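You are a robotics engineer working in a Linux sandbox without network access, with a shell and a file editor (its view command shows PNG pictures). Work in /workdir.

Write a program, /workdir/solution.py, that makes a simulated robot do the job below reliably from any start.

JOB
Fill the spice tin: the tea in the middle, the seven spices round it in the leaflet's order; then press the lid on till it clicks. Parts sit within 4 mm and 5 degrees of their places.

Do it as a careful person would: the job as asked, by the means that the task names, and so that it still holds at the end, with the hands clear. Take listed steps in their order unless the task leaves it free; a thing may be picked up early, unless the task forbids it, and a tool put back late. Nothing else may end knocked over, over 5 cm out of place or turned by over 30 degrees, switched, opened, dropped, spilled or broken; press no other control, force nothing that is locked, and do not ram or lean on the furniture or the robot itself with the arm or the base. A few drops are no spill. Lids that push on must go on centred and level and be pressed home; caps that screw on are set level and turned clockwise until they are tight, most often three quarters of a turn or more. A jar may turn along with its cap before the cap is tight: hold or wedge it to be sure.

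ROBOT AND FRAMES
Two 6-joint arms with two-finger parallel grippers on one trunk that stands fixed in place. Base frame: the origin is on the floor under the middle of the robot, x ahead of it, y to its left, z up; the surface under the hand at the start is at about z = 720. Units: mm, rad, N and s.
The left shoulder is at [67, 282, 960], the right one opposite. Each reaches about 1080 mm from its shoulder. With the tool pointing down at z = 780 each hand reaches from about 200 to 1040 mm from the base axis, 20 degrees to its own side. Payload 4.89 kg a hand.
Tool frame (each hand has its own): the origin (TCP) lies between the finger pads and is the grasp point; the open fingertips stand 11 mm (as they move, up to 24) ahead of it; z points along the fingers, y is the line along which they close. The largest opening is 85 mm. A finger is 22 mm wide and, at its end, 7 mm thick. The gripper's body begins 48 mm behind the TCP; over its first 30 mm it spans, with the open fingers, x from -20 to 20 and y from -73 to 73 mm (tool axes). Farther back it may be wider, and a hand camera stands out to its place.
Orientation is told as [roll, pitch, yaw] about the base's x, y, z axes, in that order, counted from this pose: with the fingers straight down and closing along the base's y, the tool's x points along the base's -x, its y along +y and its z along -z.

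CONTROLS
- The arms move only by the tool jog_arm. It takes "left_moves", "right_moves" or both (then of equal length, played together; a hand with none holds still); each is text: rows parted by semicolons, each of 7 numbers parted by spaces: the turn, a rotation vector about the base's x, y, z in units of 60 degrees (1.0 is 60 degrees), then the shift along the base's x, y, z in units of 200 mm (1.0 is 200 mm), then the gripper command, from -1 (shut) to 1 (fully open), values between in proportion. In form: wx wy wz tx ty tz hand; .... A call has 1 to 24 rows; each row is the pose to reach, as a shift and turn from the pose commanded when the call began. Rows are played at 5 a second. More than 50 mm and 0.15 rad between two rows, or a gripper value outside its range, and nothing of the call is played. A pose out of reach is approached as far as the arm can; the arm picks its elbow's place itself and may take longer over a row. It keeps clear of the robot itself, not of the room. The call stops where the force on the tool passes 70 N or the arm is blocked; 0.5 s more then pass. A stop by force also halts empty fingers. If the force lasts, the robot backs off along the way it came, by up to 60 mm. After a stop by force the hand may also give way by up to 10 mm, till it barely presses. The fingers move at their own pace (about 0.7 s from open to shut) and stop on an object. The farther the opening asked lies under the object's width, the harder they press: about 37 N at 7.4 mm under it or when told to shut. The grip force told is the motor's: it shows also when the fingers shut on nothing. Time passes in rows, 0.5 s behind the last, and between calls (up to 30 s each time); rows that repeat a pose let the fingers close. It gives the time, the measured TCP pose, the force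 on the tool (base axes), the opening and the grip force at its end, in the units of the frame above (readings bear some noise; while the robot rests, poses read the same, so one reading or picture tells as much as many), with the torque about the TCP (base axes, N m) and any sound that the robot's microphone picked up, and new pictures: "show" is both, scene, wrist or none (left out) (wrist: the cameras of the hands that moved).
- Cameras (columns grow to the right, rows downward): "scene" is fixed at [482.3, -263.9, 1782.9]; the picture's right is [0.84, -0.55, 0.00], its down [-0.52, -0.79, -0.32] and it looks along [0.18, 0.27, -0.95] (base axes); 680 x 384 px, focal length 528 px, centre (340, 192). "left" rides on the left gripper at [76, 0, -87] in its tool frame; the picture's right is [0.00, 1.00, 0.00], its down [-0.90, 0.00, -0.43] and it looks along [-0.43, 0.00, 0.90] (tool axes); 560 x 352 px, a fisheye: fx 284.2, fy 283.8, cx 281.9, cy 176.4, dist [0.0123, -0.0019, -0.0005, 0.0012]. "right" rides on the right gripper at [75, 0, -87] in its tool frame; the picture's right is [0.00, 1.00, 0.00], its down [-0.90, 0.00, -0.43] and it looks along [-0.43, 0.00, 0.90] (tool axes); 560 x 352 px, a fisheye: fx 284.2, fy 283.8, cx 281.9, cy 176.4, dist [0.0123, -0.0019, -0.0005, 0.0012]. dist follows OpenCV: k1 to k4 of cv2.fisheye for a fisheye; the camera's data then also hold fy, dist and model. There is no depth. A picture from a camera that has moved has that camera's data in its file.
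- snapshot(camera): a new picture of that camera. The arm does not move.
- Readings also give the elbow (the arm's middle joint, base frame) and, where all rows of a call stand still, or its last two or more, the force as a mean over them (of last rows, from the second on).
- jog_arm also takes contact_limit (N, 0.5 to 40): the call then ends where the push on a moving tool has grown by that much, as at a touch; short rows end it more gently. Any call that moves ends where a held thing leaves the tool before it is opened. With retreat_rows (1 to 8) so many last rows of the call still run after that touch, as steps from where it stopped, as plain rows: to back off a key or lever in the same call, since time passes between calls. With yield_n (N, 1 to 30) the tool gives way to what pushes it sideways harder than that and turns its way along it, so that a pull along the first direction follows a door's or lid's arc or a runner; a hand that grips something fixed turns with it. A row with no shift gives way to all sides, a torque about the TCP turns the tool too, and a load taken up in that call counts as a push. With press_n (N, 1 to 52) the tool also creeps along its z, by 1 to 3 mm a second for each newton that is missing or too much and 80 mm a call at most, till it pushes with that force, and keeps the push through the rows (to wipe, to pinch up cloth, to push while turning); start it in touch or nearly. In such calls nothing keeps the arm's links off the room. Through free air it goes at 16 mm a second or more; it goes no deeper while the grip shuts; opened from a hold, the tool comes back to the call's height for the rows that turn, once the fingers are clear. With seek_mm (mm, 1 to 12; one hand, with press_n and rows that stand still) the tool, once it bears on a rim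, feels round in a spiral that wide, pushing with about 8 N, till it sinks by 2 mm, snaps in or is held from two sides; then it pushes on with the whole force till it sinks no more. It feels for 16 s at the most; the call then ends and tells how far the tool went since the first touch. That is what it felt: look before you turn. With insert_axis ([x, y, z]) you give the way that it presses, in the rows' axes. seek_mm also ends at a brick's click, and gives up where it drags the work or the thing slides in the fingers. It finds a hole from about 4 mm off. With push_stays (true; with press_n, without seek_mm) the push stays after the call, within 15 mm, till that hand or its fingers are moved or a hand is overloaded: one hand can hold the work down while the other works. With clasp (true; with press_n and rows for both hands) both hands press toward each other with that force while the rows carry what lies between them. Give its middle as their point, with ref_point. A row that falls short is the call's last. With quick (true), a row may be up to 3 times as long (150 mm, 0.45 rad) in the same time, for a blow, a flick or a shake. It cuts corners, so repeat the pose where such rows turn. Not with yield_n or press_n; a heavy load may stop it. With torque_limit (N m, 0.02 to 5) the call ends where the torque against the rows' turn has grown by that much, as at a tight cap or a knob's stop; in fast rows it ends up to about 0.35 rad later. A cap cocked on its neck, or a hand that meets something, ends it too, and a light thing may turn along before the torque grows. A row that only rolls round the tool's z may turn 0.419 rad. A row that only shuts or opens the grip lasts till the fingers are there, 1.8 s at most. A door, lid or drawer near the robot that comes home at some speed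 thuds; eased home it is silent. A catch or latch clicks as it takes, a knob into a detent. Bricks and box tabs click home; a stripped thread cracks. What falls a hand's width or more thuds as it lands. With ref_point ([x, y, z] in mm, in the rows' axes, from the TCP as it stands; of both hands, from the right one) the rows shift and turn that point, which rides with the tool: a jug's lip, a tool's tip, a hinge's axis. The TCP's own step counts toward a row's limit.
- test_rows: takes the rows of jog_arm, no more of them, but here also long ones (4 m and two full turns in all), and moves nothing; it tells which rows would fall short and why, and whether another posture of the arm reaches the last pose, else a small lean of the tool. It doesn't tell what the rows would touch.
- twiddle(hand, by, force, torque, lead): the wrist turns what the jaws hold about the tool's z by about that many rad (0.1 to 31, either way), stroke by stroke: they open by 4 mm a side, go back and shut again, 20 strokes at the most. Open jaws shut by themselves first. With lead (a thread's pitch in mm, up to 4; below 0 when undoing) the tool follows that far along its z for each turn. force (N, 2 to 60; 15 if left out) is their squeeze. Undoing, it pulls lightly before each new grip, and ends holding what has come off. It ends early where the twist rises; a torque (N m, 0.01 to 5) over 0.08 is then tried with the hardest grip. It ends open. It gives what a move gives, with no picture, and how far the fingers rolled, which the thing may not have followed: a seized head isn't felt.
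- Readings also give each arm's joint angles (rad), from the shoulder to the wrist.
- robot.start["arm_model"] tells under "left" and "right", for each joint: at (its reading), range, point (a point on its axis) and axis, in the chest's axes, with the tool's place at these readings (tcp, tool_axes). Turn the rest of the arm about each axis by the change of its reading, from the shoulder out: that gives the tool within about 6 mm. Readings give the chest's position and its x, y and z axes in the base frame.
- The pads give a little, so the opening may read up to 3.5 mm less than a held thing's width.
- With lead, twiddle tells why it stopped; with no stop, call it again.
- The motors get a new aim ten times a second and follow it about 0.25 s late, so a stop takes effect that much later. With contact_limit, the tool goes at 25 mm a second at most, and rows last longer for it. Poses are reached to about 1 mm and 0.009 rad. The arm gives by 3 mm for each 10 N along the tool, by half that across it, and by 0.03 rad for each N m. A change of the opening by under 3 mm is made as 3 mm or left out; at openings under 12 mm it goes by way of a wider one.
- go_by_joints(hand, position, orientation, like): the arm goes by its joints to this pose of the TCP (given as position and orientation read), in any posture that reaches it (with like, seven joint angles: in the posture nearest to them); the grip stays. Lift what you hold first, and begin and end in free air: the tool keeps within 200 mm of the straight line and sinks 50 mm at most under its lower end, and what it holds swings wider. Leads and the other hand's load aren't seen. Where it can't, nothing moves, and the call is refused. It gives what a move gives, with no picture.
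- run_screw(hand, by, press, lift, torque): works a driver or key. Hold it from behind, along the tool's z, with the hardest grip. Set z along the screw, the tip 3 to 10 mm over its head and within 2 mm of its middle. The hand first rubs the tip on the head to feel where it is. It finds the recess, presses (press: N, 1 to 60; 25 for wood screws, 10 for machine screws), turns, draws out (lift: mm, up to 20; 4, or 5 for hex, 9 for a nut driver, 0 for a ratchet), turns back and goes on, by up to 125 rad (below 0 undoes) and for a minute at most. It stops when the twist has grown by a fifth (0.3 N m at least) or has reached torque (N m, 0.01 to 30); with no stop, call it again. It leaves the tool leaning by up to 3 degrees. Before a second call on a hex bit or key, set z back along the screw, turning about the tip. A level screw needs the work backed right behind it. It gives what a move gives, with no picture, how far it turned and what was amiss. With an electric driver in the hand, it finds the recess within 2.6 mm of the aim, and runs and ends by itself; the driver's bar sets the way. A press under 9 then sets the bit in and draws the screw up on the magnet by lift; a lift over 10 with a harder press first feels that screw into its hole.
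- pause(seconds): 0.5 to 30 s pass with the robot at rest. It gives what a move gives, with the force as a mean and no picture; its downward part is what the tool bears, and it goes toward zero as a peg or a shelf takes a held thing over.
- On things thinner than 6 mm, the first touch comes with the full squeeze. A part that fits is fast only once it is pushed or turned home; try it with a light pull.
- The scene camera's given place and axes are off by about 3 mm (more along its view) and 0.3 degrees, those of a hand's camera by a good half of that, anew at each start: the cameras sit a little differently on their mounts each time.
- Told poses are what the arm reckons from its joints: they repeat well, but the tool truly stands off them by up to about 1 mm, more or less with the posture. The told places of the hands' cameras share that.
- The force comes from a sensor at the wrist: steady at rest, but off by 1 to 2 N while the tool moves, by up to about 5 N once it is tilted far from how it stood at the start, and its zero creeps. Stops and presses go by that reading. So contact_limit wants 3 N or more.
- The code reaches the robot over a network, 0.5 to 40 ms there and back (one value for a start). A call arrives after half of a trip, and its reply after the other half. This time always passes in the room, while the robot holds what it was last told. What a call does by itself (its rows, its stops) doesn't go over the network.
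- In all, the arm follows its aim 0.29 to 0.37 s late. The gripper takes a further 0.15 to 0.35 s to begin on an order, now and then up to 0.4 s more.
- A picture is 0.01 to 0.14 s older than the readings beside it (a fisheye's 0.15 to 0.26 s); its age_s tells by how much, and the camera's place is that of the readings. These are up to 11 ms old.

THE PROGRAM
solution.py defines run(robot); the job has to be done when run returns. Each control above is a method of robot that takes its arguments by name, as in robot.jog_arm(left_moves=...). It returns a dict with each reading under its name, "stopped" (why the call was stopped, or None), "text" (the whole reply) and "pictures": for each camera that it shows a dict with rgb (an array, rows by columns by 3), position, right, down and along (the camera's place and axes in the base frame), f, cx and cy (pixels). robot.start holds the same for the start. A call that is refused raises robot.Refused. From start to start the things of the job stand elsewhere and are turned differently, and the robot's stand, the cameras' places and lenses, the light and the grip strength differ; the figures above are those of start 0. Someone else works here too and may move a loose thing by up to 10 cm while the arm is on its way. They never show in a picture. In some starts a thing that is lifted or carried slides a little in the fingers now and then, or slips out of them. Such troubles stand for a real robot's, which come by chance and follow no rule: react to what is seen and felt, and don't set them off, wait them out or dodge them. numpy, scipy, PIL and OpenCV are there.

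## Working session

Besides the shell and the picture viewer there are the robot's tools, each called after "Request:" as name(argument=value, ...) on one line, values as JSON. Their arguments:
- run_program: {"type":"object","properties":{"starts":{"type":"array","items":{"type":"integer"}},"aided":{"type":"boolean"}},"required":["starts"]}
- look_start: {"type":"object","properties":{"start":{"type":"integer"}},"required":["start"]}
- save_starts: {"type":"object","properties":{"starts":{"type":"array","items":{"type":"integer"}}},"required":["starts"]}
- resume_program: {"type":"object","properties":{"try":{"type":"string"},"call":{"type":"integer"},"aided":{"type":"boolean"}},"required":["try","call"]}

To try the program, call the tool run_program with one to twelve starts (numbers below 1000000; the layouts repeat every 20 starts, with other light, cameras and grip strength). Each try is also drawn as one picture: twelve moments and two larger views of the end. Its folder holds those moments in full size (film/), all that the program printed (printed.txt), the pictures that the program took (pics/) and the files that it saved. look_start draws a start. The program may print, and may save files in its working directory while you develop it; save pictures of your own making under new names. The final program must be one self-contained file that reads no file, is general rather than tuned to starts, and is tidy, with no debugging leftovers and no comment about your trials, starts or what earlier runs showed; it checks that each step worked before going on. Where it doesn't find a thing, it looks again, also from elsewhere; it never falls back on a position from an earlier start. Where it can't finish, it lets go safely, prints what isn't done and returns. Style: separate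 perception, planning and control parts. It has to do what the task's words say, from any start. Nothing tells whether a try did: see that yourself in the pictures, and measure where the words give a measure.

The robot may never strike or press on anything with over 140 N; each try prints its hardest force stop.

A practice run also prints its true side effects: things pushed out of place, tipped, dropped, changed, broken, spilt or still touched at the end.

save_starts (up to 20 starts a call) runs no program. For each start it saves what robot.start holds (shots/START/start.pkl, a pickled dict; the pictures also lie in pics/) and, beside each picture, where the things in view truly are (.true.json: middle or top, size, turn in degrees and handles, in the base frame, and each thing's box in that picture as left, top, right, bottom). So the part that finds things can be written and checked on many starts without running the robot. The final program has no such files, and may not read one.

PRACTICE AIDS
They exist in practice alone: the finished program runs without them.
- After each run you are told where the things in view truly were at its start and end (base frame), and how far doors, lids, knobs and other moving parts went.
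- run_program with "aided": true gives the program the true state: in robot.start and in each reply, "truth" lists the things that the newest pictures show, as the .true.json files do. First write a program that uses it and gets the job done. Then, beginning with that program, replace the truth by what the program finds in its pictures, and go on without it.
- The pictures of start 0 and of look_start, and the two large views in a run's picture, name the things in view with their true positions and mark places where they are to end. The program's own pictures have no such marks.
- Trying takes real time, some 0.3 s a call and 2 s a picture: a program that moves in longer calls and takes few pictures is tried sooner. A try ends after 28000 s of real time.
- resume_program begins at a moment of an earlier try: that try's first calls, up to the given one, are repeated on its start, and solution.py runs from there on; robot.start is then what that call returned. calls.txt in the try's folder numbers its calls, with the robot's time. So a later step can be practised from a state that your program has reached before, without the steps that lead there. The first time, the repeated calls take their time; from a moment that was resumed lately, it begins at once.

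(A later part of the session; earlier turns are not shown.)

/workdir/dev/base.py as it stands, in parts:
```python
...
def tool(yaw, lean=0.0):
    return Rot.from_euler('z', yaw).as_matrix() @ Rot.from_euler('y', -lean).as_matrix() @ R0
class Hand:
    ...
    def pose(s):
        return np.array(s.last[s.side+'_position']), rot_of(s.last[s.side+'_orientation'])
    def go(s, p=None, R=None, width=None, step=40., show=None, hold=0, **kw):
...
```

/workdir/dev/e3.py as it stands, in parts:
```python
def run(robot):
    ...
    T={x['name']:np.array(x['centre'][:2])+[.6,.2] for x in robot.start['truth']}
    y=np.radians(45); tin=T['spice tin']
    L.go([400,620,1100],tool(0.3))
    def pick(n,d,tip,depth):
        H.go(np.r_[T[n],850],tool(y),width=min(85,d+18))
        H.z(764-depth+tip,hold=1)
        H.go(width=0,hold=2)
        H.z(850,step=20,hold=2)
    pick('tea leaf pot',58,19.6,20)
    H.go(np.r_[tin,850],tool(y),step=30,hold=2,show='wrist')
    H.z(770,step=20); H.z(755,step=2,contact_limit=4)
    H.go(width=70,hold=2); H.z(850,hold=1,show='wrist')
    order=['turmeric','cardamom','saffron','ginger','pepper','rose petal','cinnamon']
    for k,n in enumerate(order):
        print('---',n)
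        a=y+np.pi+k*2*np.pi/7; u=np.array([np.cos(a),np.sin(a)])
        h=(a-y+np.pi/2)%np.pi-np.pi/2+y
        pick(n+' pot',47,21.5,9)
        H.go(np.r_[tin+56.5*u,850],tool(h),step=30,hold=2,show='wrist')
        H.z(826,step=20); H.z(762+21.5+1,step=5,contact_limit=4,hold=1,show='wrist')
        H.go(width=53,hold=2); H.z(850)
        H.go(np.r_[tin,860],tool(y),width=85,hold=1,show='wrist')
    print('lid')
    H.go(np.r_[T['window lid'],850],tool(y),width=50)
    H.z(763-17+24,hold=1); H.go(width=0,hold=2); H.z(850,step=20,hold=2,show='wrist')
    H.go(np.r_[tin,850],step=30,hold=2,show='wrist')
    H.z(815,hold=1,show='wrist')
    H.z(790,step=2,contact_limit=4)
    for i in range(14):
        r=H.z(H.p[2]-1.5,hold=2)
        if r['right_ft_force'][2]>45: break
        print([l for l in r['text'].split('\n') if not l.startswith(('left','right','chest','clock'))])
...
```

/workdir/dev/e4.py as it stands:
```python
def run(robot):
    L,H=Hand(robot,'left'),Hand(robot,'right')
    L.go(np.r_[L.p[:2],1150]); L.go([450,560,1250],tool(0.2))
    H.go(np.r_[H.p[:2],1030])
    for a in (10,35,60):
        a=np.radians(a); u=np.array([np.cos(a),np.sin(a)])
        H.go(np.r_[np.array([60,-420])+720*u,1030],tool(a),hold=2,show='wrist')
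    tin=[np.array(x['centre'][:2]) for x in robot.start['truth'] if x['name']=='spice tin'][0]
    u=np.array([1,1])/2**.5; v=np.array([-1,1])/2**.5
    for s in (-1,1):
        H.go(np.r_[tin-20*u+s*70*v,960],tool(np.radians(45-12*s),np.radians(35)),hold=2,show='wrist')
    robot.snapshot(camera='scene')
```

View /workdir/dev/a.png

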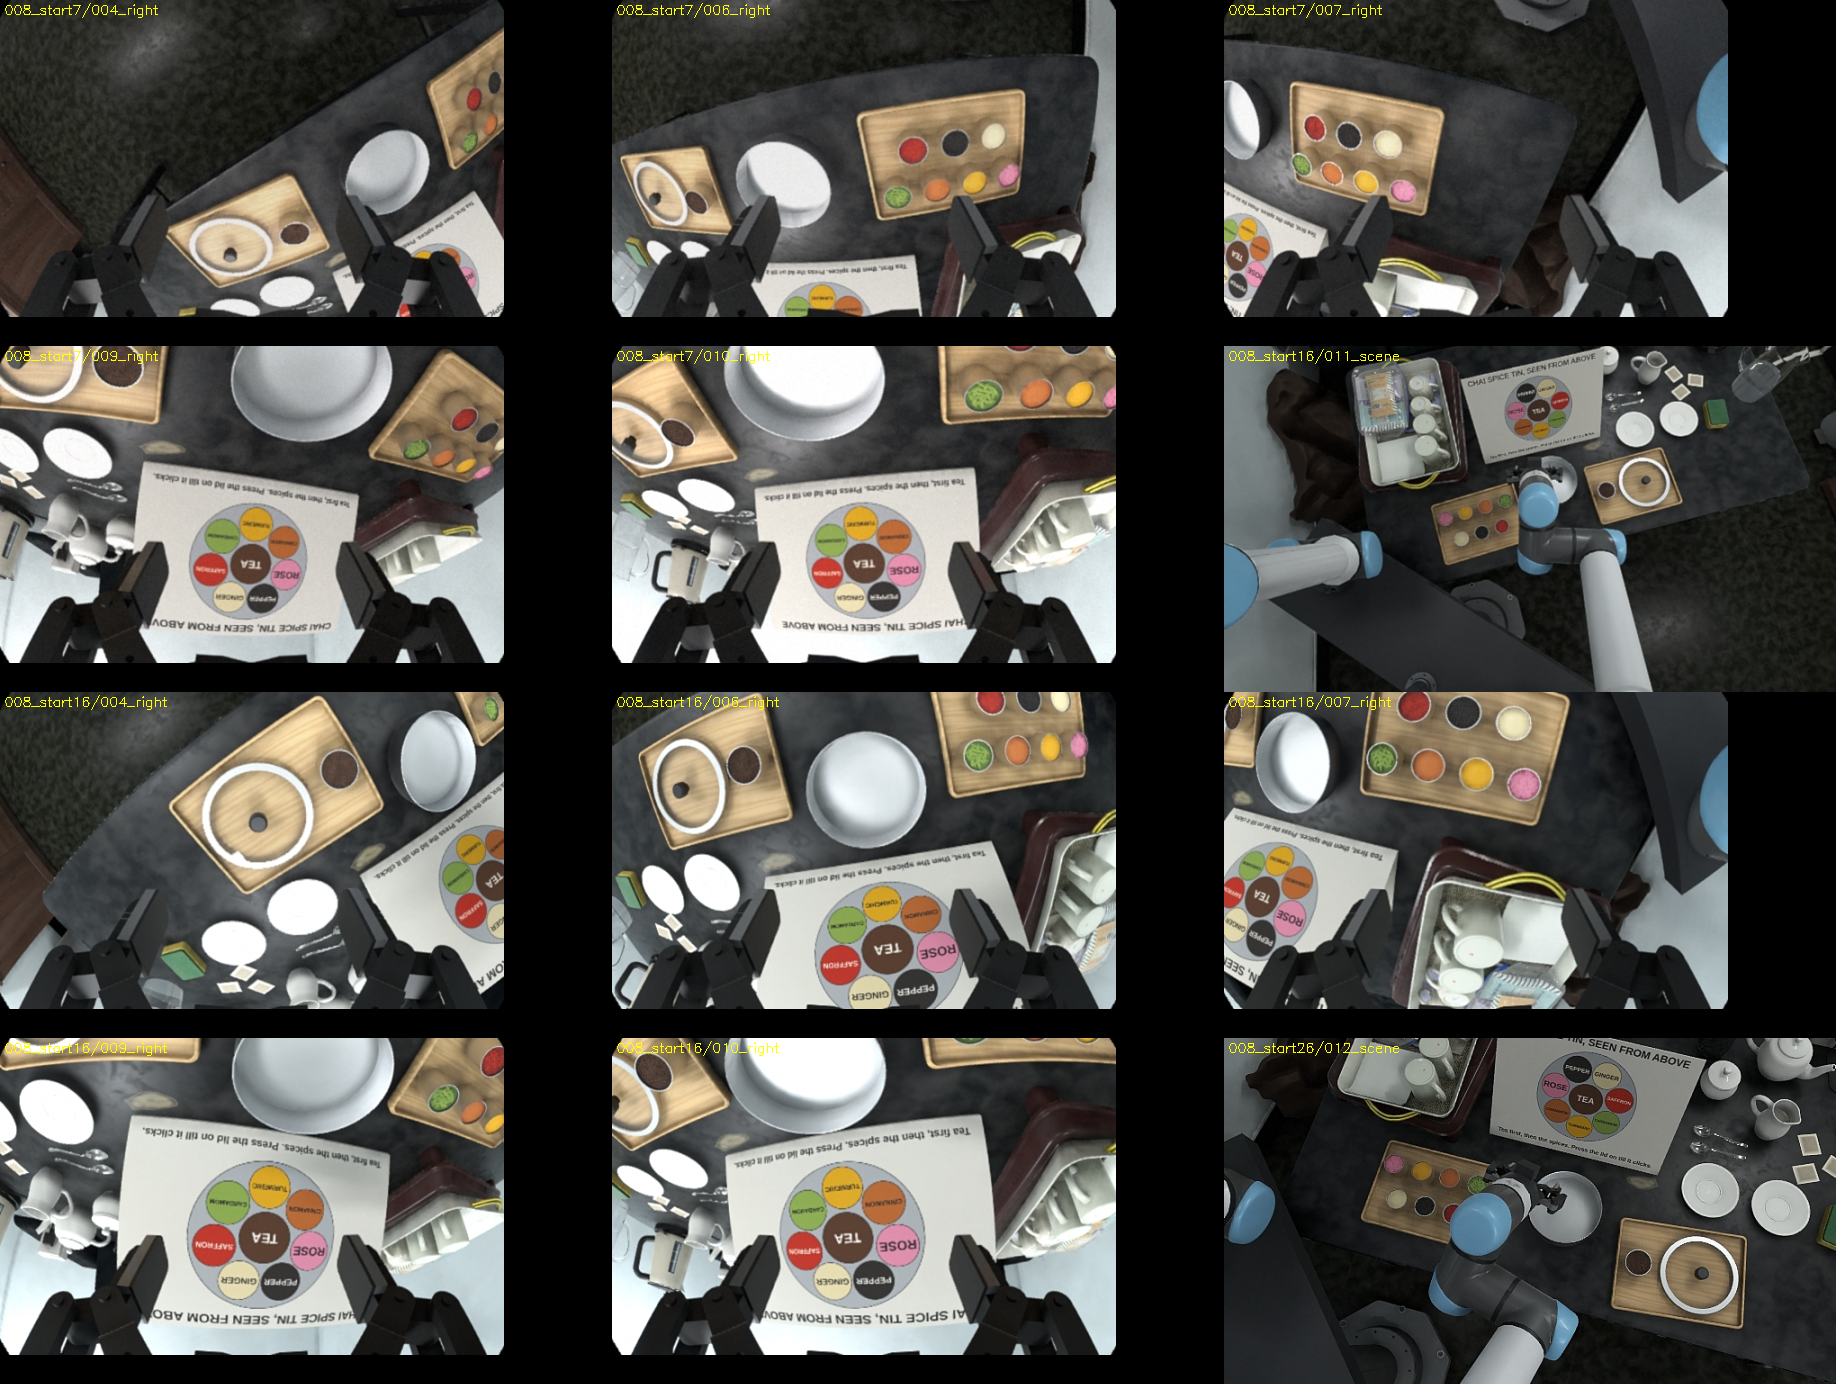

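```bash
cd /workdir; mkdir -p src; cat > src/0_head.py <<'E'
"""Fill the spice tin in the leaflet's order and press its lid on.

The right hand does the work with its own camera; the left one keeps out of the way.
Lengths are in mm and angles in rad, in the robot's base frame.
"""
from dataclasses import dataclass, field, replace

import cv2
import numpy as np
from scipy.ndimage import gaussian_filter1d, maximum_filter
from scipy.optimize import least_squares, linear_sum_assignment
from scipy.signal import fftconvolve
from scipy.spatial.transform import Rotation

# ======================================================================================
# The parts and the gripper
# ======================================================================================

UP = np.array([0.0, 0.0, 1.0])
TABLE_Z = 720.0


@dataclass(frozen=True)
class Shape:
    """A round part, known by the circles on its top face."""
    edges: tuple   # (radius, how it looks going outward: "ridge", "rise" or "fall")
    top: float     # usual height of that face above the table
    height: float  # of that face above the part's foot
    radius: float  # of the part's outside


SPICE_POT = Shape(((22.8, "ridge"),), 44.0, 38.0, 23.5)
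TEA_POT = Shape(((28.3, "ridge"),), 44.0, 38.0, 29.0)
TIN = Shape(((83.7, "ridge"),), 46.0, 46.0, 84.5)
LID = Shape(((76.0, "rise"), (88.0, "fall")), 18.0, 12.0, 88.0)

COLOURS = {
    "turmeric": (235, 170, 40), "cardamom": (125, 160, 65), "saffron": (170, 35, 30),
    "ginger": (225, 205, 160), "pepper": (45, 43, 43), "rose": (225, 125, 160),
    "cinnamon": (200, 110, 50), "tea": (80, 55, 42),
}
SPICES = [name for name in COLOURS if name != "tea"]
SHAPES = {**{name: SPICE_POT for name in SPICES}, "tea": TEA_POT, "tin": TIN, "lid": LID}

FULL_OPENING = 85.0
FINGER_HALF_WIDTH = 11.0
FINGER_THICKNESS = 7.0


def tip_ahead(opening):
    """How far the fingertips stand ahead of the TCP; they swing back as they open."""
    return float(np.interp(opening, [0, 26, 47, 58, 72, 85], [24, 24, 21.5, 19.6, 15.8, 11]))


def unit(v):
    return np.asarray(v, float) / np.linalg.norm(v)


def direction(angle):
    """Level unit vector(s) at this angle from the base's x."""
    return np.stack([np.cos(angle), np.sin(angle), np.zeros_like(angle)], -1)


def bearing(v):
    return float(np.arctan2(v[1], v[0]))


def wrap(angle):
    return (angle + np.pi) % (2 * np.pi) - np.pi


def apart(a, b):
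    """Level distance between two points."""
    return float(np.hypot(a[0] - b[0], a[1] - b[1]))


def at_height(point, z):
    return np.array([point[0], point[1], z], float)


def turn(rotvec):
    return Rotation.from_rotvec(rotvec).as_matrix()


E
cat > src/1_perception.py <<'E'
# ======================================================================================
# Perception
# ======================================================================================

class View:
    """A fisheye picture of the hand camera, with the pose of the tool that took it."""

    def __init__(self, picture, tcp, tool, opening, mount=np.zeros(6)):
        self.rgb = np.ascontiguousarray(picture["rgb"][..., :3]).astype(np.float32)
        self.focal = np.array([picture["f"], picture["fy"]], float)
        self.middle = np.array([picture["cx"], picture["cy"]], float)
        self.dist = np.asarray(picture["dist"], float)
        left, _, right = np.linalg.svd([picture["right"], picture["down"], picture["along"]])
        self.told = np.asarray(picture["position"], float), left @ right
        self.origin, self.axes = self.mounted(mount)
        self.tcp, self.tool = tcp, tool
        self.free = np.zeros(self.rgb.shape[:2], np.uint8)
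        self.free[3:-3, 3:-3] = 1
        self._hide_gripper(opening)

    def mounted(self, mount):
        """The camera's origin and axes (rows), given the error of its mount."""
        origin, axes = self.told
        return origin + mount[:3] @ axes, turn(mount[3:]).T @ axes

    def _stretch(self, angle):
        return 1 + np.polyval([*self.dist[::-1], 0], angle ** 2)

    def project(self, points):
        local = (np.asarray(points, float) - self.origin) @ self.axes.T
        off_axis = np.hypot(local[..., 0], local[..., 1]) + 1e-9
        angle = np.arctan2(off_axis, local[..., 2])
        scale = angle * self._stretch(np.minimum(angle, 1.5)) / off_axis
        return self.middle + self.focal * local[..., :2] * scale[..., None]

    def rays(self, pixels):
        """Unit rays through the pixels, in the camera's axes."""
        flat = (np.asarray(pixels, float) - self.middle) / self.focal
        bent = np.linalg.norm(flat, axis=-1) + 1e-9
        angle = bent
        for _ in range(5):
            angle = bent / self._stretch(angle)
        return np.concatenate([flat * (np.sin(angle) / bent)[..., None],
                               np.cos(angle)[..., None]], -1)

    def sample(self, points):
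        """Colours at a grid of points, and whether each is in free sight."""
        where = self.project(points).astype(np.float32)
        colours = cv2.remap(self.rgb, where, None, cv2.INTER_CUBIC,
                            borderMode=cv2.BORDER_REPLICATE)
        return colours.clip(0, 255), cv2.remap(self.free, where, None, cv2.INTER_NEAREST) > 0

    def pixel_size(self, point):
        return float(np.linalg.norm(point - self.origin) / self.focal[0])

    def hide(self, points):
        """Mark the picture as blocked by the convex body with these corners."""
        hull = cv2.convexHull(np.round(self.project(points)).astype(np.int32))
        cv2.fillConvexPoly(self.free, hull, 0)
        cv2.polylines(self.free, [hull], True, 0, 5)

    def _hide_gripper(self, opening):
        tip, half = tip_ahead(opening), opening / 2
        # Each body is a list of cross-sections: (z, inner y, outer y, half of the x width).
        pad = [(tip, half, half + 8, 11.5), (tip - 38, half, half + 13, 11.5)]
        link = [(tip - 30, half + 4, half + 14, 14), (tip - 42, half - 2, half + 34, 19),
                (-62, 5, 73, 20)]
        for body in (pad, link):
            for side in (-1, 1):
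                corners = [(sign * x, side * y, z) for z, inner, outer, x in body
                           for y in (inner, outer) for sign in (-1, 1)]
                self.hide(self.tcp + np.array(corners) @ self.tool.T)
        palm = [(x, y, z) for x in (-20, 20) for y in (-40, 0, 40) for z in (-48, -70)]
        self.hide(self.tcp + np.array(palm, float) @ self.tool.T)


@dataclass
class Circle:
    """Where a round part's top face is, and the evidence for it."""
    shape: Shape
    centre: np.ndarray
    normal: np.ndarray = field(default_factory=UP.copy)
    support: float = 0.0        # share of the outline in sight that was found
    seen: float = 0.0           # share of the whole outline that was found
    rays: np.ndarray = None     # to the outline's points, in the camera's axes
    radii: np.ndarray = None    # of the edges that those points lie on
    colour: np.ndarray = None

    @property
    def tilt(self):
        return float(np.arccos(np.clip(self.normal[2], -1, 1)))

    @property
    def foot(self):
        return self.centre - self.shape.height * self.normal

    def spokes(self, count):
        """Unit vectors all round, in the face's plane."""
        first = unit(np.cross([0.0, 1.0, 0.0], self.normal))
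        angles = np.linspace(0, 2 * np.pi, count, endpoint=False)[:, None]
        return np.cos(angles) * first + np.sin(angles) * np.cross(self.normal, first)

    def corners(self):
        rim = self.shape.radius * self.spokes(24)
        return np.vstack([self.centre + rim, self.foot + rim])


SPOKES = 96
STEPS_PER_PIXEL = 4
EDGE_FLOOR = 0.12
EDGE_FULL = 0.6


def edge_strength(view, circle, reach):
    """How much each edge shows along every spoke, at offsets up to reach from its radius."""
    step = view.pixel_size(circle.centre) / STEPS_PER_PIXEL
    blur, margin = 1.1 * STEPS_PER_PIXEL, 4 * STEPS_PER_PIXEL
    count = int(np.ceil(reach / step)) + margin
    offsets = step * np.arange(-count, count + 1)
    spokes = circle.spokes(SPOKES)
    strengths, in_sight = [], []
    for radius, look in circle.shape.edges:
        colours, free = view.sample(circle.centre + spokes[:, None] * (radius + offsets)[:, None])
        whiteness = np.sqrt(colours.min(-1))
        order, gain = {"ridge": (2, -blur ** 2), "rise": (1, blur), "fall": (1, -blur)}[look]
        strength = gain * gaussian_filter1d(whiteness, blur, axis=1, order=order)
        strengths.append((strength * free)[:, margin:-margin])
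        in_sight.append(free[:, count])
    return np.vstack(strengths), np.concatenate(in_sight), offsets[margin:-margin]


def best_shift(view, circle, reach):
    """Slide the circle in its plane to where its edges show best."""
    pixel = view.pixel_size(circle.centre)
    swell = pixel * np.arange(-2, 2.1, 0.5)
    strength, _, offsets = edge_strength(view, circle, 1.5 * reach + 3 * pixel)
    strength = np.tanh(strength / EDGE_FULL)
    spokes = circle.spokes(SPOKES)
    count = int(np.ceil(reach / (0.7 * pixel)))
    grid = np.linspace(-reach, reach, 2 * count + 1)
    shifts = (grid[:, None, None] * spokes[0] + grid[:, None] * spokes[SPOKES // 4]).reshape(-1, 3)
    rows = np.arange(0, len(strength), 2)
    outward = shifts @ spokes[rows % SPOKES].T
    across = ((shifts ** 2).sum(1)[:, None] - outward ** 2) / (2 * circle.shape.radius)
    wanted = (outward - across)[:, None] + swell[:, None]
    columns = np.rint((wanted - offsets[0]) / (offsets[1] - offsets[0])).astype(int)
    score = strength[rows, columns.clip(0, len(offsets) - 1)].sum(-1) - np.abs(swell) / pixel
    return replace(circle, centre=circle.centre + shifts[score.max(1).argmax()])


def edge_points(view, circle, window):
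    """Rays to the edge points within a window (pixels) of the circle, with their radii."""
    strength, in_sight, offsets = edge_strength(view, circle,
                                                window * view.pixel_size(circle.centre))
    rows = np.arange(len(strength))
    peak = strength[:, 1:-1].argmax(1) + 1
    before, top, after = (strength[rows, peak + k] for k in (-1, 0, 1))
    found = in_sight & (top > EDGE_FLOOR) & (top >= before) & (top >= after)
    fine = 0.5 * (before - after) / np.minimum(before - 2 * top + after, -1e-9)
    offset = offsets[peak] + fine.clip(-0.5, 0.5) * (offsets[1] - offsets[0])
    radii = np.repeat([radius for radius, _ in circle.shape.edges], SPOKES)
    points = circle.centre + circle.spokes(SPOKES)[rows % SPOKES] * (radii + offset)[:, None]
    return view.rays(view.project(points[found])), radii[found], int(in_sight.sum())


def radial_error(origin, rays, radii, centre, normal):
    """How far outside their radii the rays meet the plane of a circle."""
    hits = origin + rays * (((centre - origin) @ normal) / (rays @ normal))[:, None]
    return np.linalg.norm(hits - centre, axis=1) - radii


def trace(view, guess, reach=6.0, z_slack=5.0, tilt_slack=0.0, least_seen=0.4):
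    """Fit the part's outline near the guess; None if it is not there.

    The slacks say how far its height and its tilt may differ from the guess.
    """
    pixel = view.pixel_size(guess.centre)
    circle = best_shift(view, guess, reach)
    sideways = guess.spokes(4)[:2]
    noise = 0.35 * pixel
    weights = 5 * noise / np.array([z_slack, tilt_slack, tilt_slack]).clip(1e-4)

    def pose(x):
        return x[:3], unit(guess.normal + x[3:] @ sideways)

    x = np.r_[circle.centre, 0.0, 0.0]
    for window in (3.5, 2.0, 1.5):
        rays, radii, in_sight = edge_points(view, circle, window)
        if len(rays) < 12:
            return None

        def errors(x):
            misfit = radial_error(view.origin, rays @ view.axes, radii, *pose(x))
            softened = np.sign(misfit) * noise * np.sqrt(np.log1p((misfit / noise) ** 2))
            return np.r_[softened, weights * [x[2] - guess.centre[2], x[3], x[4]]]

        x = least_squares(errors, x, x_scale=[1, 1, 1, 0.02, 0.02], max_nfev=30, ftol=1e-4).x
        circle = Circle(guess.shape, *pose(x))
    good = np.abs(radial_error(view.origin, rays @ view.axes, radii, *pose(x))) < 0.7 * pixel
    circle = replace(circle, support=good.sum() / in_sight, rays=rays[good], radii=radii[good],
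                     seen=good.sum() / (SPOKES * len(guess.shape.edges)))
    if circle.support < 0.6 or circle.seen < least_seen:
        return None
    return replace(circle, colour=inside_colour(view, circle))


def inside_colour(view, circle):
    """The colour of what a pot holds, or of what lies within another part's outline."""
    rings = circle.shape.radius * np.linspace(0.1, 0.6, 6)[:, None, None]
    colours, free = view.sample(circle.centre - 2 * circle.normal + rings * circle.spokes(24))
    return np.median(colours[free] if free.sum() > 20 else colours.reshape(-1, 3), axis=0)


def colour_features(rgb):
    """Two chroma values and, counting for less, the brightness."""
    root = np.sqrt(np.asarray(rgb, float) + 8)
    share = root / root.sum(-1, keepdims=True)
    return np.stack([share[..., 0] - share[..., 1], share[..., 1] - share[..., 2],
                     0.12 * np.log(root.sum(-1))], -1)


def colour_gap(rgb, name):
    return np.linalg.norm(colour_features(rgb) - colour_features(COLOURS[name]), axis=-1)


def round_spots(view, shape, z, limit):
    """Centres at height z round which the picture's edges run as the shape's do."""
    cell, half = max(1.0, 1.2 * view.pixel_size(at_height(view.origin, z))), 260
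    middle = at_height(view.tcp, z)
    steps = cell * np.arange(-half, half + 1)
    points = middle + np.stack(np.broadcast_arrays(steps[None], steps[:, None], 0.0), -1)
    colours, free = view.sample(points)
    free &= np.linalg.norm(points - view.origin, axis=-1) < 2.0 * (view.origin[2] - z)
    image = cv2.GaussianBlur(np.sqrt(colours), (0, 0), 0.8)
    dx, dy = (cv2.Sobel(image, cv2.CV_32F, *order, scale=1 / 8) for order in ((1, 0), (0, 1)))
    slope = dx + 1j * dy
    doubled, power = (slope ** 2).sum(-1), (np.abs(slope) ** 2).sum(-1)
    grain = free * doubled / (cv2.GaussianBlur(power, (0, 0), 1.0) + 0.03)
    size = int(shape.radius / cell) + 5
    around = np.arange(-size, size + 1)[None] + 1j * np.arange(-size, size + 1)[:, None]
    ring = sum(np.exp(-0.5 * ((np.abs(around) - radius / cell) / 1.3) ** 2)
               for radius, _ in shape.edges)
    ring /= ring.sum()
    score = fftconvolve(grain, ring * np.exp(-2j * np.angle(around)), "same").real
    score /= np.maximum(fftconvolve(free.astype(float), ring, "same"), 0.6)
    rows, columns = np.nonzero((score == maximum_filter(score, size)) & (score > 0.3))
    best = np.argsort(-score[rows, columns])[:limit]
    return points[rows[best], columns[best]]


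def find_shape(view, shape, table_z):
    """Every upright part of this shape that the view shows."""
    z = table_z + shape.top
    found = []
    for spot in round_spots(view, shape, z, 14 if shape is SPICE_POT else 4):
        pixel = view.pixel_size(spot)
        circle = trace(view, Circle(shape, spot), reach=4 * pixel, z_slack=8.0, least_seen=0.55)
        if circle and abs(circle.centre[2] - z) < 12:
            found.append(circle)
    return found


COLOUR_LIMIT = 0.085


def looks_like(circle, name):
    """Whether the colour within the outline is that of the named pot."""
    names = SPICES if name in SPICES else [name]
    gaps = {other: colour_gap(circle.colour, other) for other in names}
    return gaps[name] < COLOUR_LIMIT and gaps[name] == min(gaps.values())


def find_parts(view, names, table_z):
    """The named parts that the view shows, by name."""
    found = {}
    for shape in {SHAPES[name] for name in names}:
        circles = sorted(find_shape(view, shape, table_z), key=lambda c: c.seen)
        for name in (name for name in names if SHAPES[name] is shape):
            for circle in circles:
                if name not in COLOURS or looks_like(circle, name):
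                    found[name] = circle
    return found


E
cat > dev/lib.py <<'E'
import sys, json, glob, pickle, os
exec(''.join(open(f).read() for f in sorted(glob.glob('/workdir/src/[0-9]_*.py'))))
np.set_printoptions(suppress=True,precision=2,linewidth=200)
R0 = np.diag([-1.0, 1.0, -1.0])
TN={'spice tin':'tin','tea leaf pot':'tea','window lid':'lid','rose petal pot':'rose',**{s+' pot':s for s in SPICES}}
CAM_T=np.array([[0,1,0],[-0.9021,0,-0.4315],[-0.4315,0,0.9021]])
def load(p,opening=85.,mount=np.zeros(6)):
    d=json.load(open(p+'.json')); d['rgb']=cv2.imread(p+'.png')[...,::-1].copy()
    A=np.array([d['right'],d['down'],d['along']]); tool=A.T@CAM_T
    tcp=np.array(d['position'])-tool@[75,0,-87]
    return View(d,tcp,tool,opening,mount)
def truth(s):
    T={}
    for c in ('scene','left','right'):
        for x in json.load(open(f'/workdir/shots/{s%20}/pics/000_{c}.true.json'))['things']:
            if x['name'] in TN: T[TN[x['name']]]=np.array(x['centre'])
    return T
def draw(view,circles,sc=1):
    im=view.rgb.astype(np.uint8).copy(); im[view.free==0]=im[view.free==0]//2+np.array([0,0,70],np.uint8)
    im=cv2.resize(im,None,fx=sc,fy=sc,interpolation=cv2.INTER_CUBIC)
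    for n,c in circles.items():
        if c is None: continue
        for u in view.project(view.origin+100*c.rays@view.axes): cv2.circle(im,tuple(np.round((u+.5)*sc-.5).astype(int)),0,(255,0,255),-1)
        cv2.putText(im,str(n)[:4],tuple(np.round(view.project(c.centre)*sc).astype(int)),0,.4,(0,255,255))
    return im[...,::-1]
def sheet(ims,cols,out='/workdir/dev/a.png'):
    ims=list(ims)
    while len(ims)%cols: ims.append(np.zeros_like(ims[0]))
    cv2.imwrite(out,np.vstack([np.hstack(ims[i:i+cols]) for i in range(0,len(ims),cols)]))
E
cat > dev/t3.py <<'E'
from lib import *
import time
from multiprocessing import Pool
def one(a):
    p,s=a
    v=load(p); T=truth(s); out=[]
    for shape,nm in ((SPICE_POT,'S'),(TEA_POT,'tea'),(TIN,'tin'),(LID,'lid')):
        cs=find_shape(v,shape,720)
        hit=set()
        for c in cs:
            m=[n for n in T if SHAPES[n] is shape and apart(T[n],c.centre)<14]
            out.append((p,nm,m[0] if m else None,c.centre,c.support,c.seen,c.colour, apart(T[m[0]],c.centre) if m else 0)); hit|=set(m)
        for n in T:
            if SHAPES[n] is shape and n not in hit:
                c=Circle(shape,at_height(T[n],720+shape.top))
                _,free=v.sample((c.centre+shape.radius*c.spokes(48))[None])
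                d=np.linalg.norm(c.centre-v.origin)
                if free.mean()>.8 and d<1.5*(v.origin[2]-764): out.append((p,nm,'MISS '+n,c.centre,free.mean(),d,None,0))
    return out
if __name__=='__main__':
    jobs=[(f'shots/{s}/pics/000_{c}',s) for s in range(60) for c in ('left','right')]
    for s in (7,16,26): jobs+=[(p[:-4],s) for p in sorted(glob.glob(f'runs/008_start{s}/pics/*right.png'))[1:4]]
    t=time.time()
    with Pool(2) as P: res=sum(P.map(one,jobs),[])
    print(time.time()-t); pickle.dump(res,open('dev/det.pkl','wb'))
    for n in list(SHAPES):
        r=[x for x in res if x[2]==n]; miss=[x for x in res if x[2]=='MISS '+n]
        if not r: print(n,'none',len(miss)); continue
        col=np.array([x[6] for x in r]); f=colour_features(col)
        print(n,len(r),'miss',len(miss),'z',np.percentile([x[3][2] for x in r],[5,50,95]),'sup',np.percentile([x[4] for x in r],[5,50]),'err',np.percentile([x[7] for x in r],[50,95]),'rgb',np.median(col,0),'sd',np.round(f.std(0),3))
    fp=[x for x in res if x[2] is None]
    print('false',len(fp))
    for x in fp[:25]: print(x[0],x[1],x[3],round(x[4],2),round(x[5],2),x[6])
E
export OMP_NUM_THREADS=1 OPENBLAS_NUM_THREADS=1; python3 dev/t3.py
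```

```text
46.00626492500305
turmeric 70 miss 2 z [761.58 764.12 767.12] sup [0.72 1.  ] err [2.03 3.82] rgb [199.94 150.62  45.46] sd [0.01 0.01 0.01]
cardamom 94 miss 13 z [762.82 766.16 772.95] sup [0.65 1.  ] err [2.87 9.71] rgb [116.18 139.    72.5 ] sd [0.01 0.   0.01]
saffron 114 miss 1 z [763.09 767.15 774.34] sup [0.97 1.  ] err [ 3.79 10.82] rgb [163.36  54.89  47.35] sd [0.01 0.   0.01]
ginger 39 miss 21 z [758.06 762.83 765.84] sup [0.63 0.96] err [2.82 7.82] rgb [221.29 205.92 164.  ] sd [0.01 0.01 0.01]
pepper 94 miss 0 z [762.29 767.27 773.07] sup [0.99 1.  ] err [3.89 9.88] rgb [49.73 47.69 45.76] sd [0.01 0.01 0.01]
rose 41 miss 5 z [762.67 764.61 767.76] sup [1. 1.] err [1.84 3.92] rgb [195.31 118.56 144.72] sd [0.01 0.   0.01]
cinnamon 74 miss 19 z [762.91 765.15 769.98] sup [0.64 1.  ] err [2.2  5.49] rgb [175.18 102.36  59.64] sd [0.01 0.   0.01]
tea 52 miss 0 z [762.22 764.93 768.12] sup [0.99 1.  ] err [2.77 5.95] rgb [95.31 74.26 63.99] sd [0.01 0.   0.01]
tin 80 miss 0 z [759.68 763.82 766.99] sup [0.93 0.99] err [2.96 6.17] rgb [207.09 208.06 206.1 ] sd [0.01 0.   0.02]
lid 21 miss 1 z [733.49 736.48 739.6 ] sup [0.67 0.82] err [2.89 5.15] rgb [215.63 190.69 152.7 ] sd [0.01 0.01 0.01]
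false 2
shots/4/pics/000_right S [537.38   2.43 771.86] 0.98 0.98 [189.52  64.47  52.5 ]
shots/40/pics/000_right tin [ 890.61 -298.98  757.7 ] 0.96 0.96 [253.99 238.03 188.71]
```

```bash
cd /workdir; cat > dev/t4.py <<'E'
from lib import *
res=pickle.load(open('dev/det.pkl','rb'))
ms=[x for x in res if x[2] and x[2].startswith('MISS')]
ims=[]
for x in ms[::2][:32]:
    v=load(x[0]); sh=SHAPES[x[2][5:]]; h=sh.radius*1.7
    a=np.linspace(-h,h,150); pts=x[3]+np.stack(np.broadcast_arrays(a[None],a[:,None],0.),-1)
    im,fr=v.sample(pts); im=im.astype(np.uint8)[...,::-1].copy(); im[~fr]//=2
    sp=round_spots(v,sh,x[3][2],14); d=min([apart(s,x[3]) for s in sp]+[99])
    cv2.putText(im,f'{x[0].split("/")[1]} d{x[5]:.0f} s{d:.0f}',(2,12),0,.4,(255,255,0)); ims.append(im)
sheet(ims,8)
E
python3 dev/t4.py
```

```text
(no output)
```

View /workdir/dev/a.png

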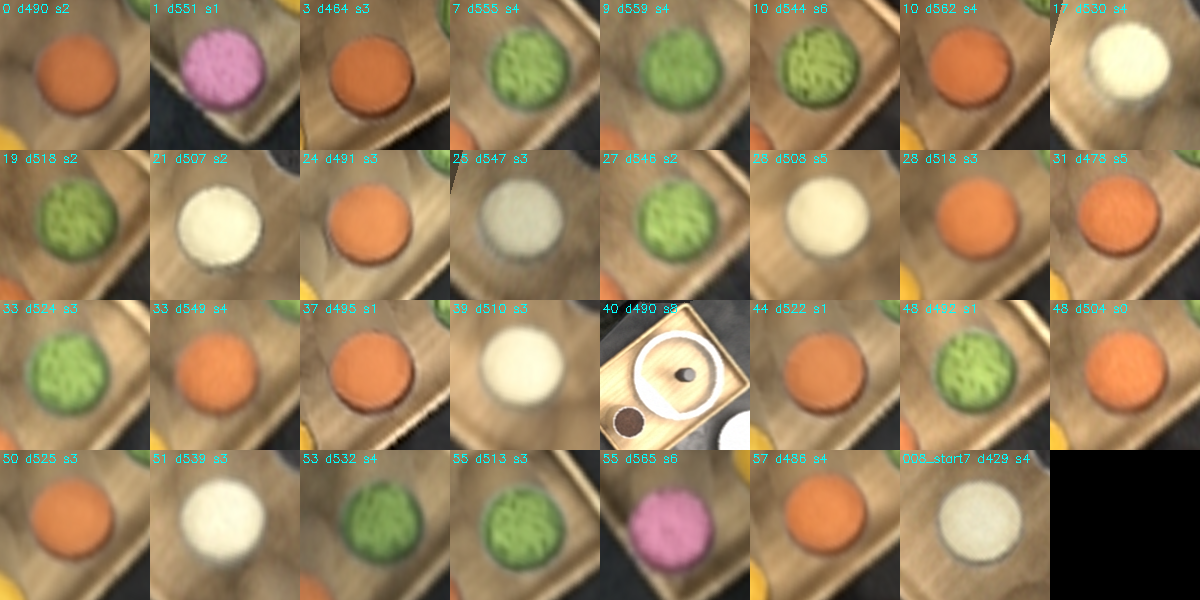

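```bash
cd /workdir; python3 - <<'E'
s=open('src/1_perception.py').read()
i=s.index('def round_spots')
s=s[:i]+'''def colour_name(rgb, names):
    """Which of these pots the colour belongs to, if any."""
    name = min(names, key=lambda other: colour_gap(rgb, other))
    return name if colour_gap(rgb, name) < COLOUR_LIMIT else None


def has_colour_of(rgb, name):
    return name not in COLOURS or colour_name(rgb, SPICES if name in SPICES else [name]) == name


def round_spots(view, shape, z):
    """Scores and centres, at height z, round which the picture's edges run as the shape's do."""
    cell, half = max(1.0, 1.2 * view.pixel_size(at_height(view.origin, z))), 280
    steps = cell * np.arange(-half, half + 1)
    points = at_height(view.tcp, z) + np.stack(
        np.broadcast_arrays(steps[None], steps[:, None], 0.0), -1)
    colours, free = view.sample(points)
    free &= np.linalg.norm(points - view.origin, axis=-1) < 2.0 * (view.origin[2] - z)
    image = cv2.GaussianBlur(np.sqrt(colours), (0, 0), 0.8)
    dx, dy = (cv2.Sobel(image, cv2.CV_32F, *order, scale=1 / 8) for order in ((1, 0), (0, 1)))
    slope = dx + 1j * dy
    doubled, power = (slope ** 2).sum(-1), (np.abs(slope) ** 2).sum(-1)
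    grain = free * doubled / (cv2.GaussianBlur(power, (0, 0), 1.0) + 0.03)
    size = int(shape.radius / cell) + 5
    around = np.arange(-size, size + 1)[None] + 1j * np.arange(-size, size + 1)[:, None]
    ring = sum(np.exp(-0.5 * ((np.abs(around) - radius / cell) / 1.3) ** 2)
               for radius, _ in shape.edges)
    ring /= ring.sum()
    score = fftconvolve(grain, ring * np.exp(-2j * np.angle(around)), "same").real
    score /= np.maximum(fftconvolve(free.astype(float), ring, "same"), 0.7)
    peaks = (score == maximum_filter(score, size)) & (score > SPOT_FLOOR)
    return list(zip(score[peaks], points[peaks]))


def sightings(view, names, table_z):
    """Rough places where the named parts may stand: (score, name, centre), the best first."""
    found = []
    for shape in {SHAPES[name] for name in names}:
        for score, centre in round_spots(view, shape, table_z + shape.top):
            colour = inside_colour(view, Circle(shape, centre))
            found += [(score, name, centre) for name in names
                      if SHAPES[name] is shape and has_colour_of(colour, name)]
    return sorted(found, key=lambda sighting: -sighting[0])


def recognise(view, name, guess, **slacks):
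    """The named part's outline near the guess, if it is there and has the right colour."""
    circle = trace(view, guess, **slacks)
    return circle if circle and has_colour_of(circle.colour, name) else None


def fit_mount(observations):
    """Find how the camera sits on the hand from pots that it saw from several sides.

    Takes (view, name, circle) triples; returns the mount's error (shift and turn in the
    camera's axes), the height of the pots' rims and the typical misfit.
    """
    names = sorted({name for _, name, _ in observations})
    places = [np.median([c.centre[:2] for _, n, c in observations if n == name], axis=0)
              for name in names]
    rim_z = np.median([circle.centre[2] for _, _, circle in observations])
    spread = np.array([3.0, 3.0, 3.0, 0.006, 0.006, 0.006])

    def errors(x):
        misfits = []
        for view, name, circle in observations:
            origin, axes = view.mounted(x[:6])
            centre = np.r_[x[8:].reshape(-1, 2)[names.index(name)], x[6]]
            misfits.append(radial_error(origin, circle.rays[::3] @ axes,
                                        circle.radii[::3] + x[7], centre, UP))
        return np.concatenate(misfits + [0.3 * x[:6] / spread])

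    fit = least_squares(errors, np.r_[np.zeros(6), rim_z, 0.0, np.ravel(places)],
                        loss="soft_l1", f_scale=0.3, x_scale="jac")
    return fit.x[:6], fit.x[6], float(np.median(np.abs(fit.fun)))


def colour_discs(view):
    """Round patches of the pots' colours: (name, ray to the middle, angular radius)."""
    smooth = cv2.medianBlur(view.rgb.astype(np.uint8), 3)
    gaps = np.stack([colour_gap(smooth, name) for name in COLOURS])
    discs = []
    for index, name in enumerate(COLOURS):
        mask = (gaps.argmin(0) == index) & (gaps[index] < COLOUR_LIMIT) & (view.free > 0)
        mask = cv2.morphologyEx(mask.astype(np.uint8), cv2.MORPH_CLOSE, np.ones((3, 3)))
        mask = cv2.morphologyEx(mask, cv2.MORPH_OPEN, np.ones((3, 3)))
        for outline in cv2.findContours(mask, cv2.RETR_LIST, cv2.CHAIN_APPROX_NONE)[0]:
            hull = cv2.convexHull(outline)
            moments = cv2.moments(hull)
            area = moments["m00"]
            if 120 < area < 8000 and 4 * np.pi * area / cv2.arcLength(hull, True) ** 2 > 0.88:
                middle = np.array([moments["m10"], moments["m01"]]) / area
                discs.append((name, view.rays(middle) @ view.axes,
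                              np.sqrt(area / np.pi) / view.focal[0]))
    return discs


def read_diagram(view):
    """Rays to the middles of the leaflet's eight discs, by name; None if it is not in view."""
    discs = colour_discs(view)
    pitch = 2 * np.pi / len(SPICES)
    for _, axis, size in (disc for disc in discs if disc[0] == "tea"):
        first = unit(np.cross(view.axes[1], axis))
        frame = np.array([first, np.cross(axis, first), axis])
        ring = np.array([(frame @ ray)[:2] / (ray @ axis) for name, ray, radius in discs
                         if name != "tea" and 0.55 * size < radius < 1.15 * size
                         and 1.4 * size < np.linalg.norm(ray - axis) < 2.7 * size])
        if len(ring) < 4:
            continue
        angles = np.arctan2(ring[:, 1], ring[:, 0])
        phase = np.angle(np.exp(1j * len(SPICES) * angles).sum()) / len(SPICES)
        slots = np.rint((angles - phase) / pitch)
        if len(set(slots % len(SPICES))) < 4:
            continue
        warp, _ = cv2.findHomography(np.vstack([direction(slots * pitch)[:, :2], [0, 0]]),
                                     np.vstack([ring, [0, 0]]))
        if warp is None:
            continue

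        def rays(flat):
            seen = np.concatenate([flat[..., :2], np.ones_like(flat[..., :1])], -1) @ warp.T
            seen = (seen / seen[..., 2:]) @ frame
            return seen / np.linalg.norm(seen, axis=-1, keepdims=True)

        middles = direction(pitch * np.arange(len(SPICES)))
        patch = 0.27 * direction(np.linspace(0, 2 * np.pi, 24, endpoint=False))
        colours, free = view.sample(view.origin + 100 * rays(middles[:, None] + patch))
        gaps = np.stack([colour_gap(np.median(colours, axis=1), name) for name in SPICES])
        spices, slots = linear_sum_assignment(gaps)
        if free.mean(1).min() > 0.6 and gaps[spices, slots].max() < 1.5 * COLOUR_LIMIT:
            return {"tea": rays(np.zeros(3)),
                    **{SPICES[i]: rays(middles[k]) for i, k in zip(spices, slots)}}
    return None


def lay_out_diagram(first, second):
    """Where the spices belong, from two (view, rays) readings of the leaflet.

    The diagram is located in space and tipped flat. Returns each spice's bearing from the
    tea and the way that a reader of the leaflet faces, or None if the readings disagree.
    """
    (view_a, rays_a), (view_b, rays_b) = first, second
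    points = {}
    for name in rays_a:
        pair = np.column_stack([rays_a[name], -rays_b[name]])
        along = np.linalg.lstsq(pair, view_b.origin - view_a.origin, rcond=None)[0]
        ends = view_a.origin + along[0] * rays_a[name], view_b.origin + along[1] * rays_b[name]
        if np.linalg.norm(ends[0] - ends[1]) > 6 or along.min() < 0:
            return None
        points[name] = np.mean(ends, axis=0)
    middle = np.mean(list(points.values()), axis=0)
    spokes = np.array([points[name] for name in SPICES]) - middle
    normal = np.linalg.svd(spokes)[2][2]
    normal *= np.sign(normal @ (view_a.origin - middle))
    flat = Rotation.align_vectors(UP, normal)[0].apply(spokes)
    angles = np.arctan2(flat[:, 1], flat[:, 0])
    pitch = 2 * np.pi / len(SPICES)
    phase = np.angle(np.exp(1j * len(SPICES) * angles).sum()) / len(SPICES)
    even = phase + pitch * np.rint((angles - phase) / pitch)
    if np.abs(even - angles).max() > 0.25 * pitch:
        return None
    return dict(zip(SPICES, even)), bearing(-normal)


'''
s=s.replace('EDGE_FULL = 0.6\n','EDGE_FULL = 0.6\nSPOT_FLOOR = 0.35\nCOLOUR_LIMIT = 0.085\n')
open('src/1_perception.py','w').write(s)
h=open('src/0_head.py').read()
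i=h.index('COLOURS = {'); j=h.index('SPICES =')
h=h[:i]+'''COLOURS = {
    "turmeric": (205, 152, 42), "cardamom": (118, 145, 68), "saffron": (168, 48, 42),
    "ginger": (215, 200, 158), "pepper": (48, 46, 45), "rose": (198, 118, 146),
    "cinnamon": (178, 101, 55), "tea": (88, 65, 54),
}
'''+h[j:]
open('src/0_head.py','w').write(h)
E
cat > dev/t3.py <<'E'
from lib import *
import time
from multiprocessing import Pool
def one(a):
    p,s=a
    v=load(p); T=truth(s); out=[]
    S=sightings(v,list(SHAPES),720)
    for sc,n,c in S: out.append((p,n,apart(T[n],c)<12,sc,c,colour_gap(inside_colour(v,Circle(SHAPES[n],c)),n) if n in COLOURS else 0))
    for n in T:
        shape=SHAPES[n]
        if not any(x[1]==n and x[2] for x in out):
            c=Circle(shape,at_height(T[n],720+shape.top))
            _,free=v.sample((c.centre+shape.radius*c.spokes(48))[None])
            d=np.linalg.norm(c.centre-v.origin)
            if free.mean()>.8 and d<1.5*(v.origin[2]-764): out.append((p,n,None,d,c.centre,inside_colour(v,c)))
    return out
if __name__=='__main__':
    jobs=[(f'shots/{s}/pics/000_{c}',s) for s in range(60) for c in ('left','right')]
    for s in (7,16,26): jobs+=[(p[:-4],s) for p in sorted(glob.glob(f'runs/008_start{s}/pics/*right.png'))[1:4]]
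    t=time.time()
    with Pool(2) as P: res=sum(P.map(one,jobs),[])
    print(time.time()-t)
    for n in SHAPES:
        ok=[x for x in res if x[1]==n and x[2]]; fp=sorted([x[3] for x in res if x[1]==n and x[2] is False])[::-1]; ms=[x for x in res if x[1]==n and x[2] is None]
        print(n,len(ok),'score',np.percentile([x[3] for x in ok],[0,5,50]),'gap',np.round(np.percentile([x[5] for x in ok],[50,100]),3).tolist(),'false',len(fp),np.array(fp[:8]),'miss',len(ms),[(x[0][6:9],x[5]) for x in ms[:3]])
    for s in (7,16,26):
        ps=[p[:-4] for p in sorted(glob.glob(f'runs/008_start{s}/pics/*right.png'))]
        rd=[(load(p),read_diagram(load(p))) for p in ps]
        print(s,[r[1] is not None for r in rd])
        if rd[-1][1] and rd[-2][1]:
            o=lay_out_diagram(*rd[-2:]); print({k:round(np.degrees(v),1).item() for k,v in o[0].items()},np.degrees(o[1]))
    N=list(COLOURS); print(N); print(np.round([[colour_gap(COLOURS[a],b) for b in N] for a in N],3).tolist())
E
export OMP_NUM_THREADS=1 OPENBLAS_NUM_THREADS=1; python3 dev/t3.py
```

```text
28.673380613327026
turmeric 86 score [0.42 0.71 0.92] gap [0.014, 0.063] false 37 [0.68 0.68 0.64 0.62 0.62 0.61 0.61 0.6 ] miss 1 [('11/', array([254.81, 239.7 ,  98.22], dtype=float32))]
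cardamom 122 score [0.48 0.66 0.78] gap [0.019, 0.052] false 12 [0.81 0.73 0.64 0.52 0.52 0.51 0.5  0.5 ] miss 0 []
saffron 116 score [0.53 0.77 0.84] gap [0.035, 0.05] false 1 [0.38] miss 1 [('13/', array([162.77,  74.12,  76.01], dtype=float32))]
ginger 78 score [0.37 0.45 0.76] gap [0.011, 0.031] false 817 [0.68 0.64 0.62 0.62 0.61 0.6  0.58 0.58] miss 0 []
pepper 109 score [0.38 0.54 0.83] gap [0.013, 0.047] false 621 [0.79 0.69 0.69 0.69 0.66 0.66 0.65 0.64] miss 0 []
rose 58 score [0.36 0.53 0.85] gap [0.012, 0.034] false 14 [0.82 0.6  0.55 0.51 0.47 0.44 0.44 0.41] miss 0 []
cinnamon 107 score [0.49 0.63 0.87] gap [0.016, 0.046] false 37 [0.64 0.62 0.6  0.6  0.58 0.57 0.57 0.56] miss 0 []
tea 58 score [0.37 0.58 0.79] gap [0.014, 0.023] false 1208 [0.74 0.73 0.71 0.66 0.66 0.66 0.65 0.63] miss 0 []
tin 106 score [0.41 0.5  0.81] gap [0.0, 0.0] false 377 [0.97 0.95 0.92 0.91 0.9  0.9  0.9  0.9 ] miss 0 []
lid 45 score [0.43 0.44 0.8 ] gap [0.0, 0.0] false 167 [0.64 0.57 0.57 0.56 0.56 0.55 0.54 0.54] miss 0 []
7 [False, False, False, False, True, True]
{'turmeric': -138.1, 'cardamom': -86.7, 'saffron': -35.2, 'ginger': 16.2, 'pepper': 67.6, 'rose': 119.1, 'cinnamon': 170.5} 41.95075988432193
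16 [False, False, False, False, True, True]
{'turmeric': -134.5, 'cardamom': -83.0, 'saffron': -31.6, 'ginger': 19.8, 'pepper': 71.3, 'rose': 122.7, 'cinnamon': 174.1} 45.45751030201943
26 [False, False, False, False, True, True]
{'turmeric': -135.3, 'cardamom': -83.9, 'saffron': -32.4, 'ginger': 19.0, 'pepper': 70.4, 'rose': 121.9, 'cinnamon': 173.3} 44.576889083446765
['turmeric', 'cardamom', 'saffron', 'ginger', 'pepper', 'rose', 'cinnamon', 'tea']
[[0.0, 0.105, 0.213, 0.136, 0.175, 0.196, 0.095, 0.141], [0.105, 0.0, 0.263, 0.096, 0.126, 0.187, 0.14, 0.123], [0.213, 0.263, 0.0, 0.203, 0.204, 0.139, 0.126, 0.161], [0.136, 0.096, 0.203, 0.0, 0.085, 0.098, 0.103, 0.068], [0.175, 0.126, 0.204, 0.085, 0.0, 0.106, 0.128, 0.052], [0.196, 0.187, 0.139, 0.098, 0.106, 0.0, 0.113, 0.08], [0.095, 0.14, 0.126, 0.103, 0.128, 0.113, 0.0, 0.078], [0.141, 0.123, 0.161, 0.068, 0.052, 0.08, 0.078, 0.0]]
```

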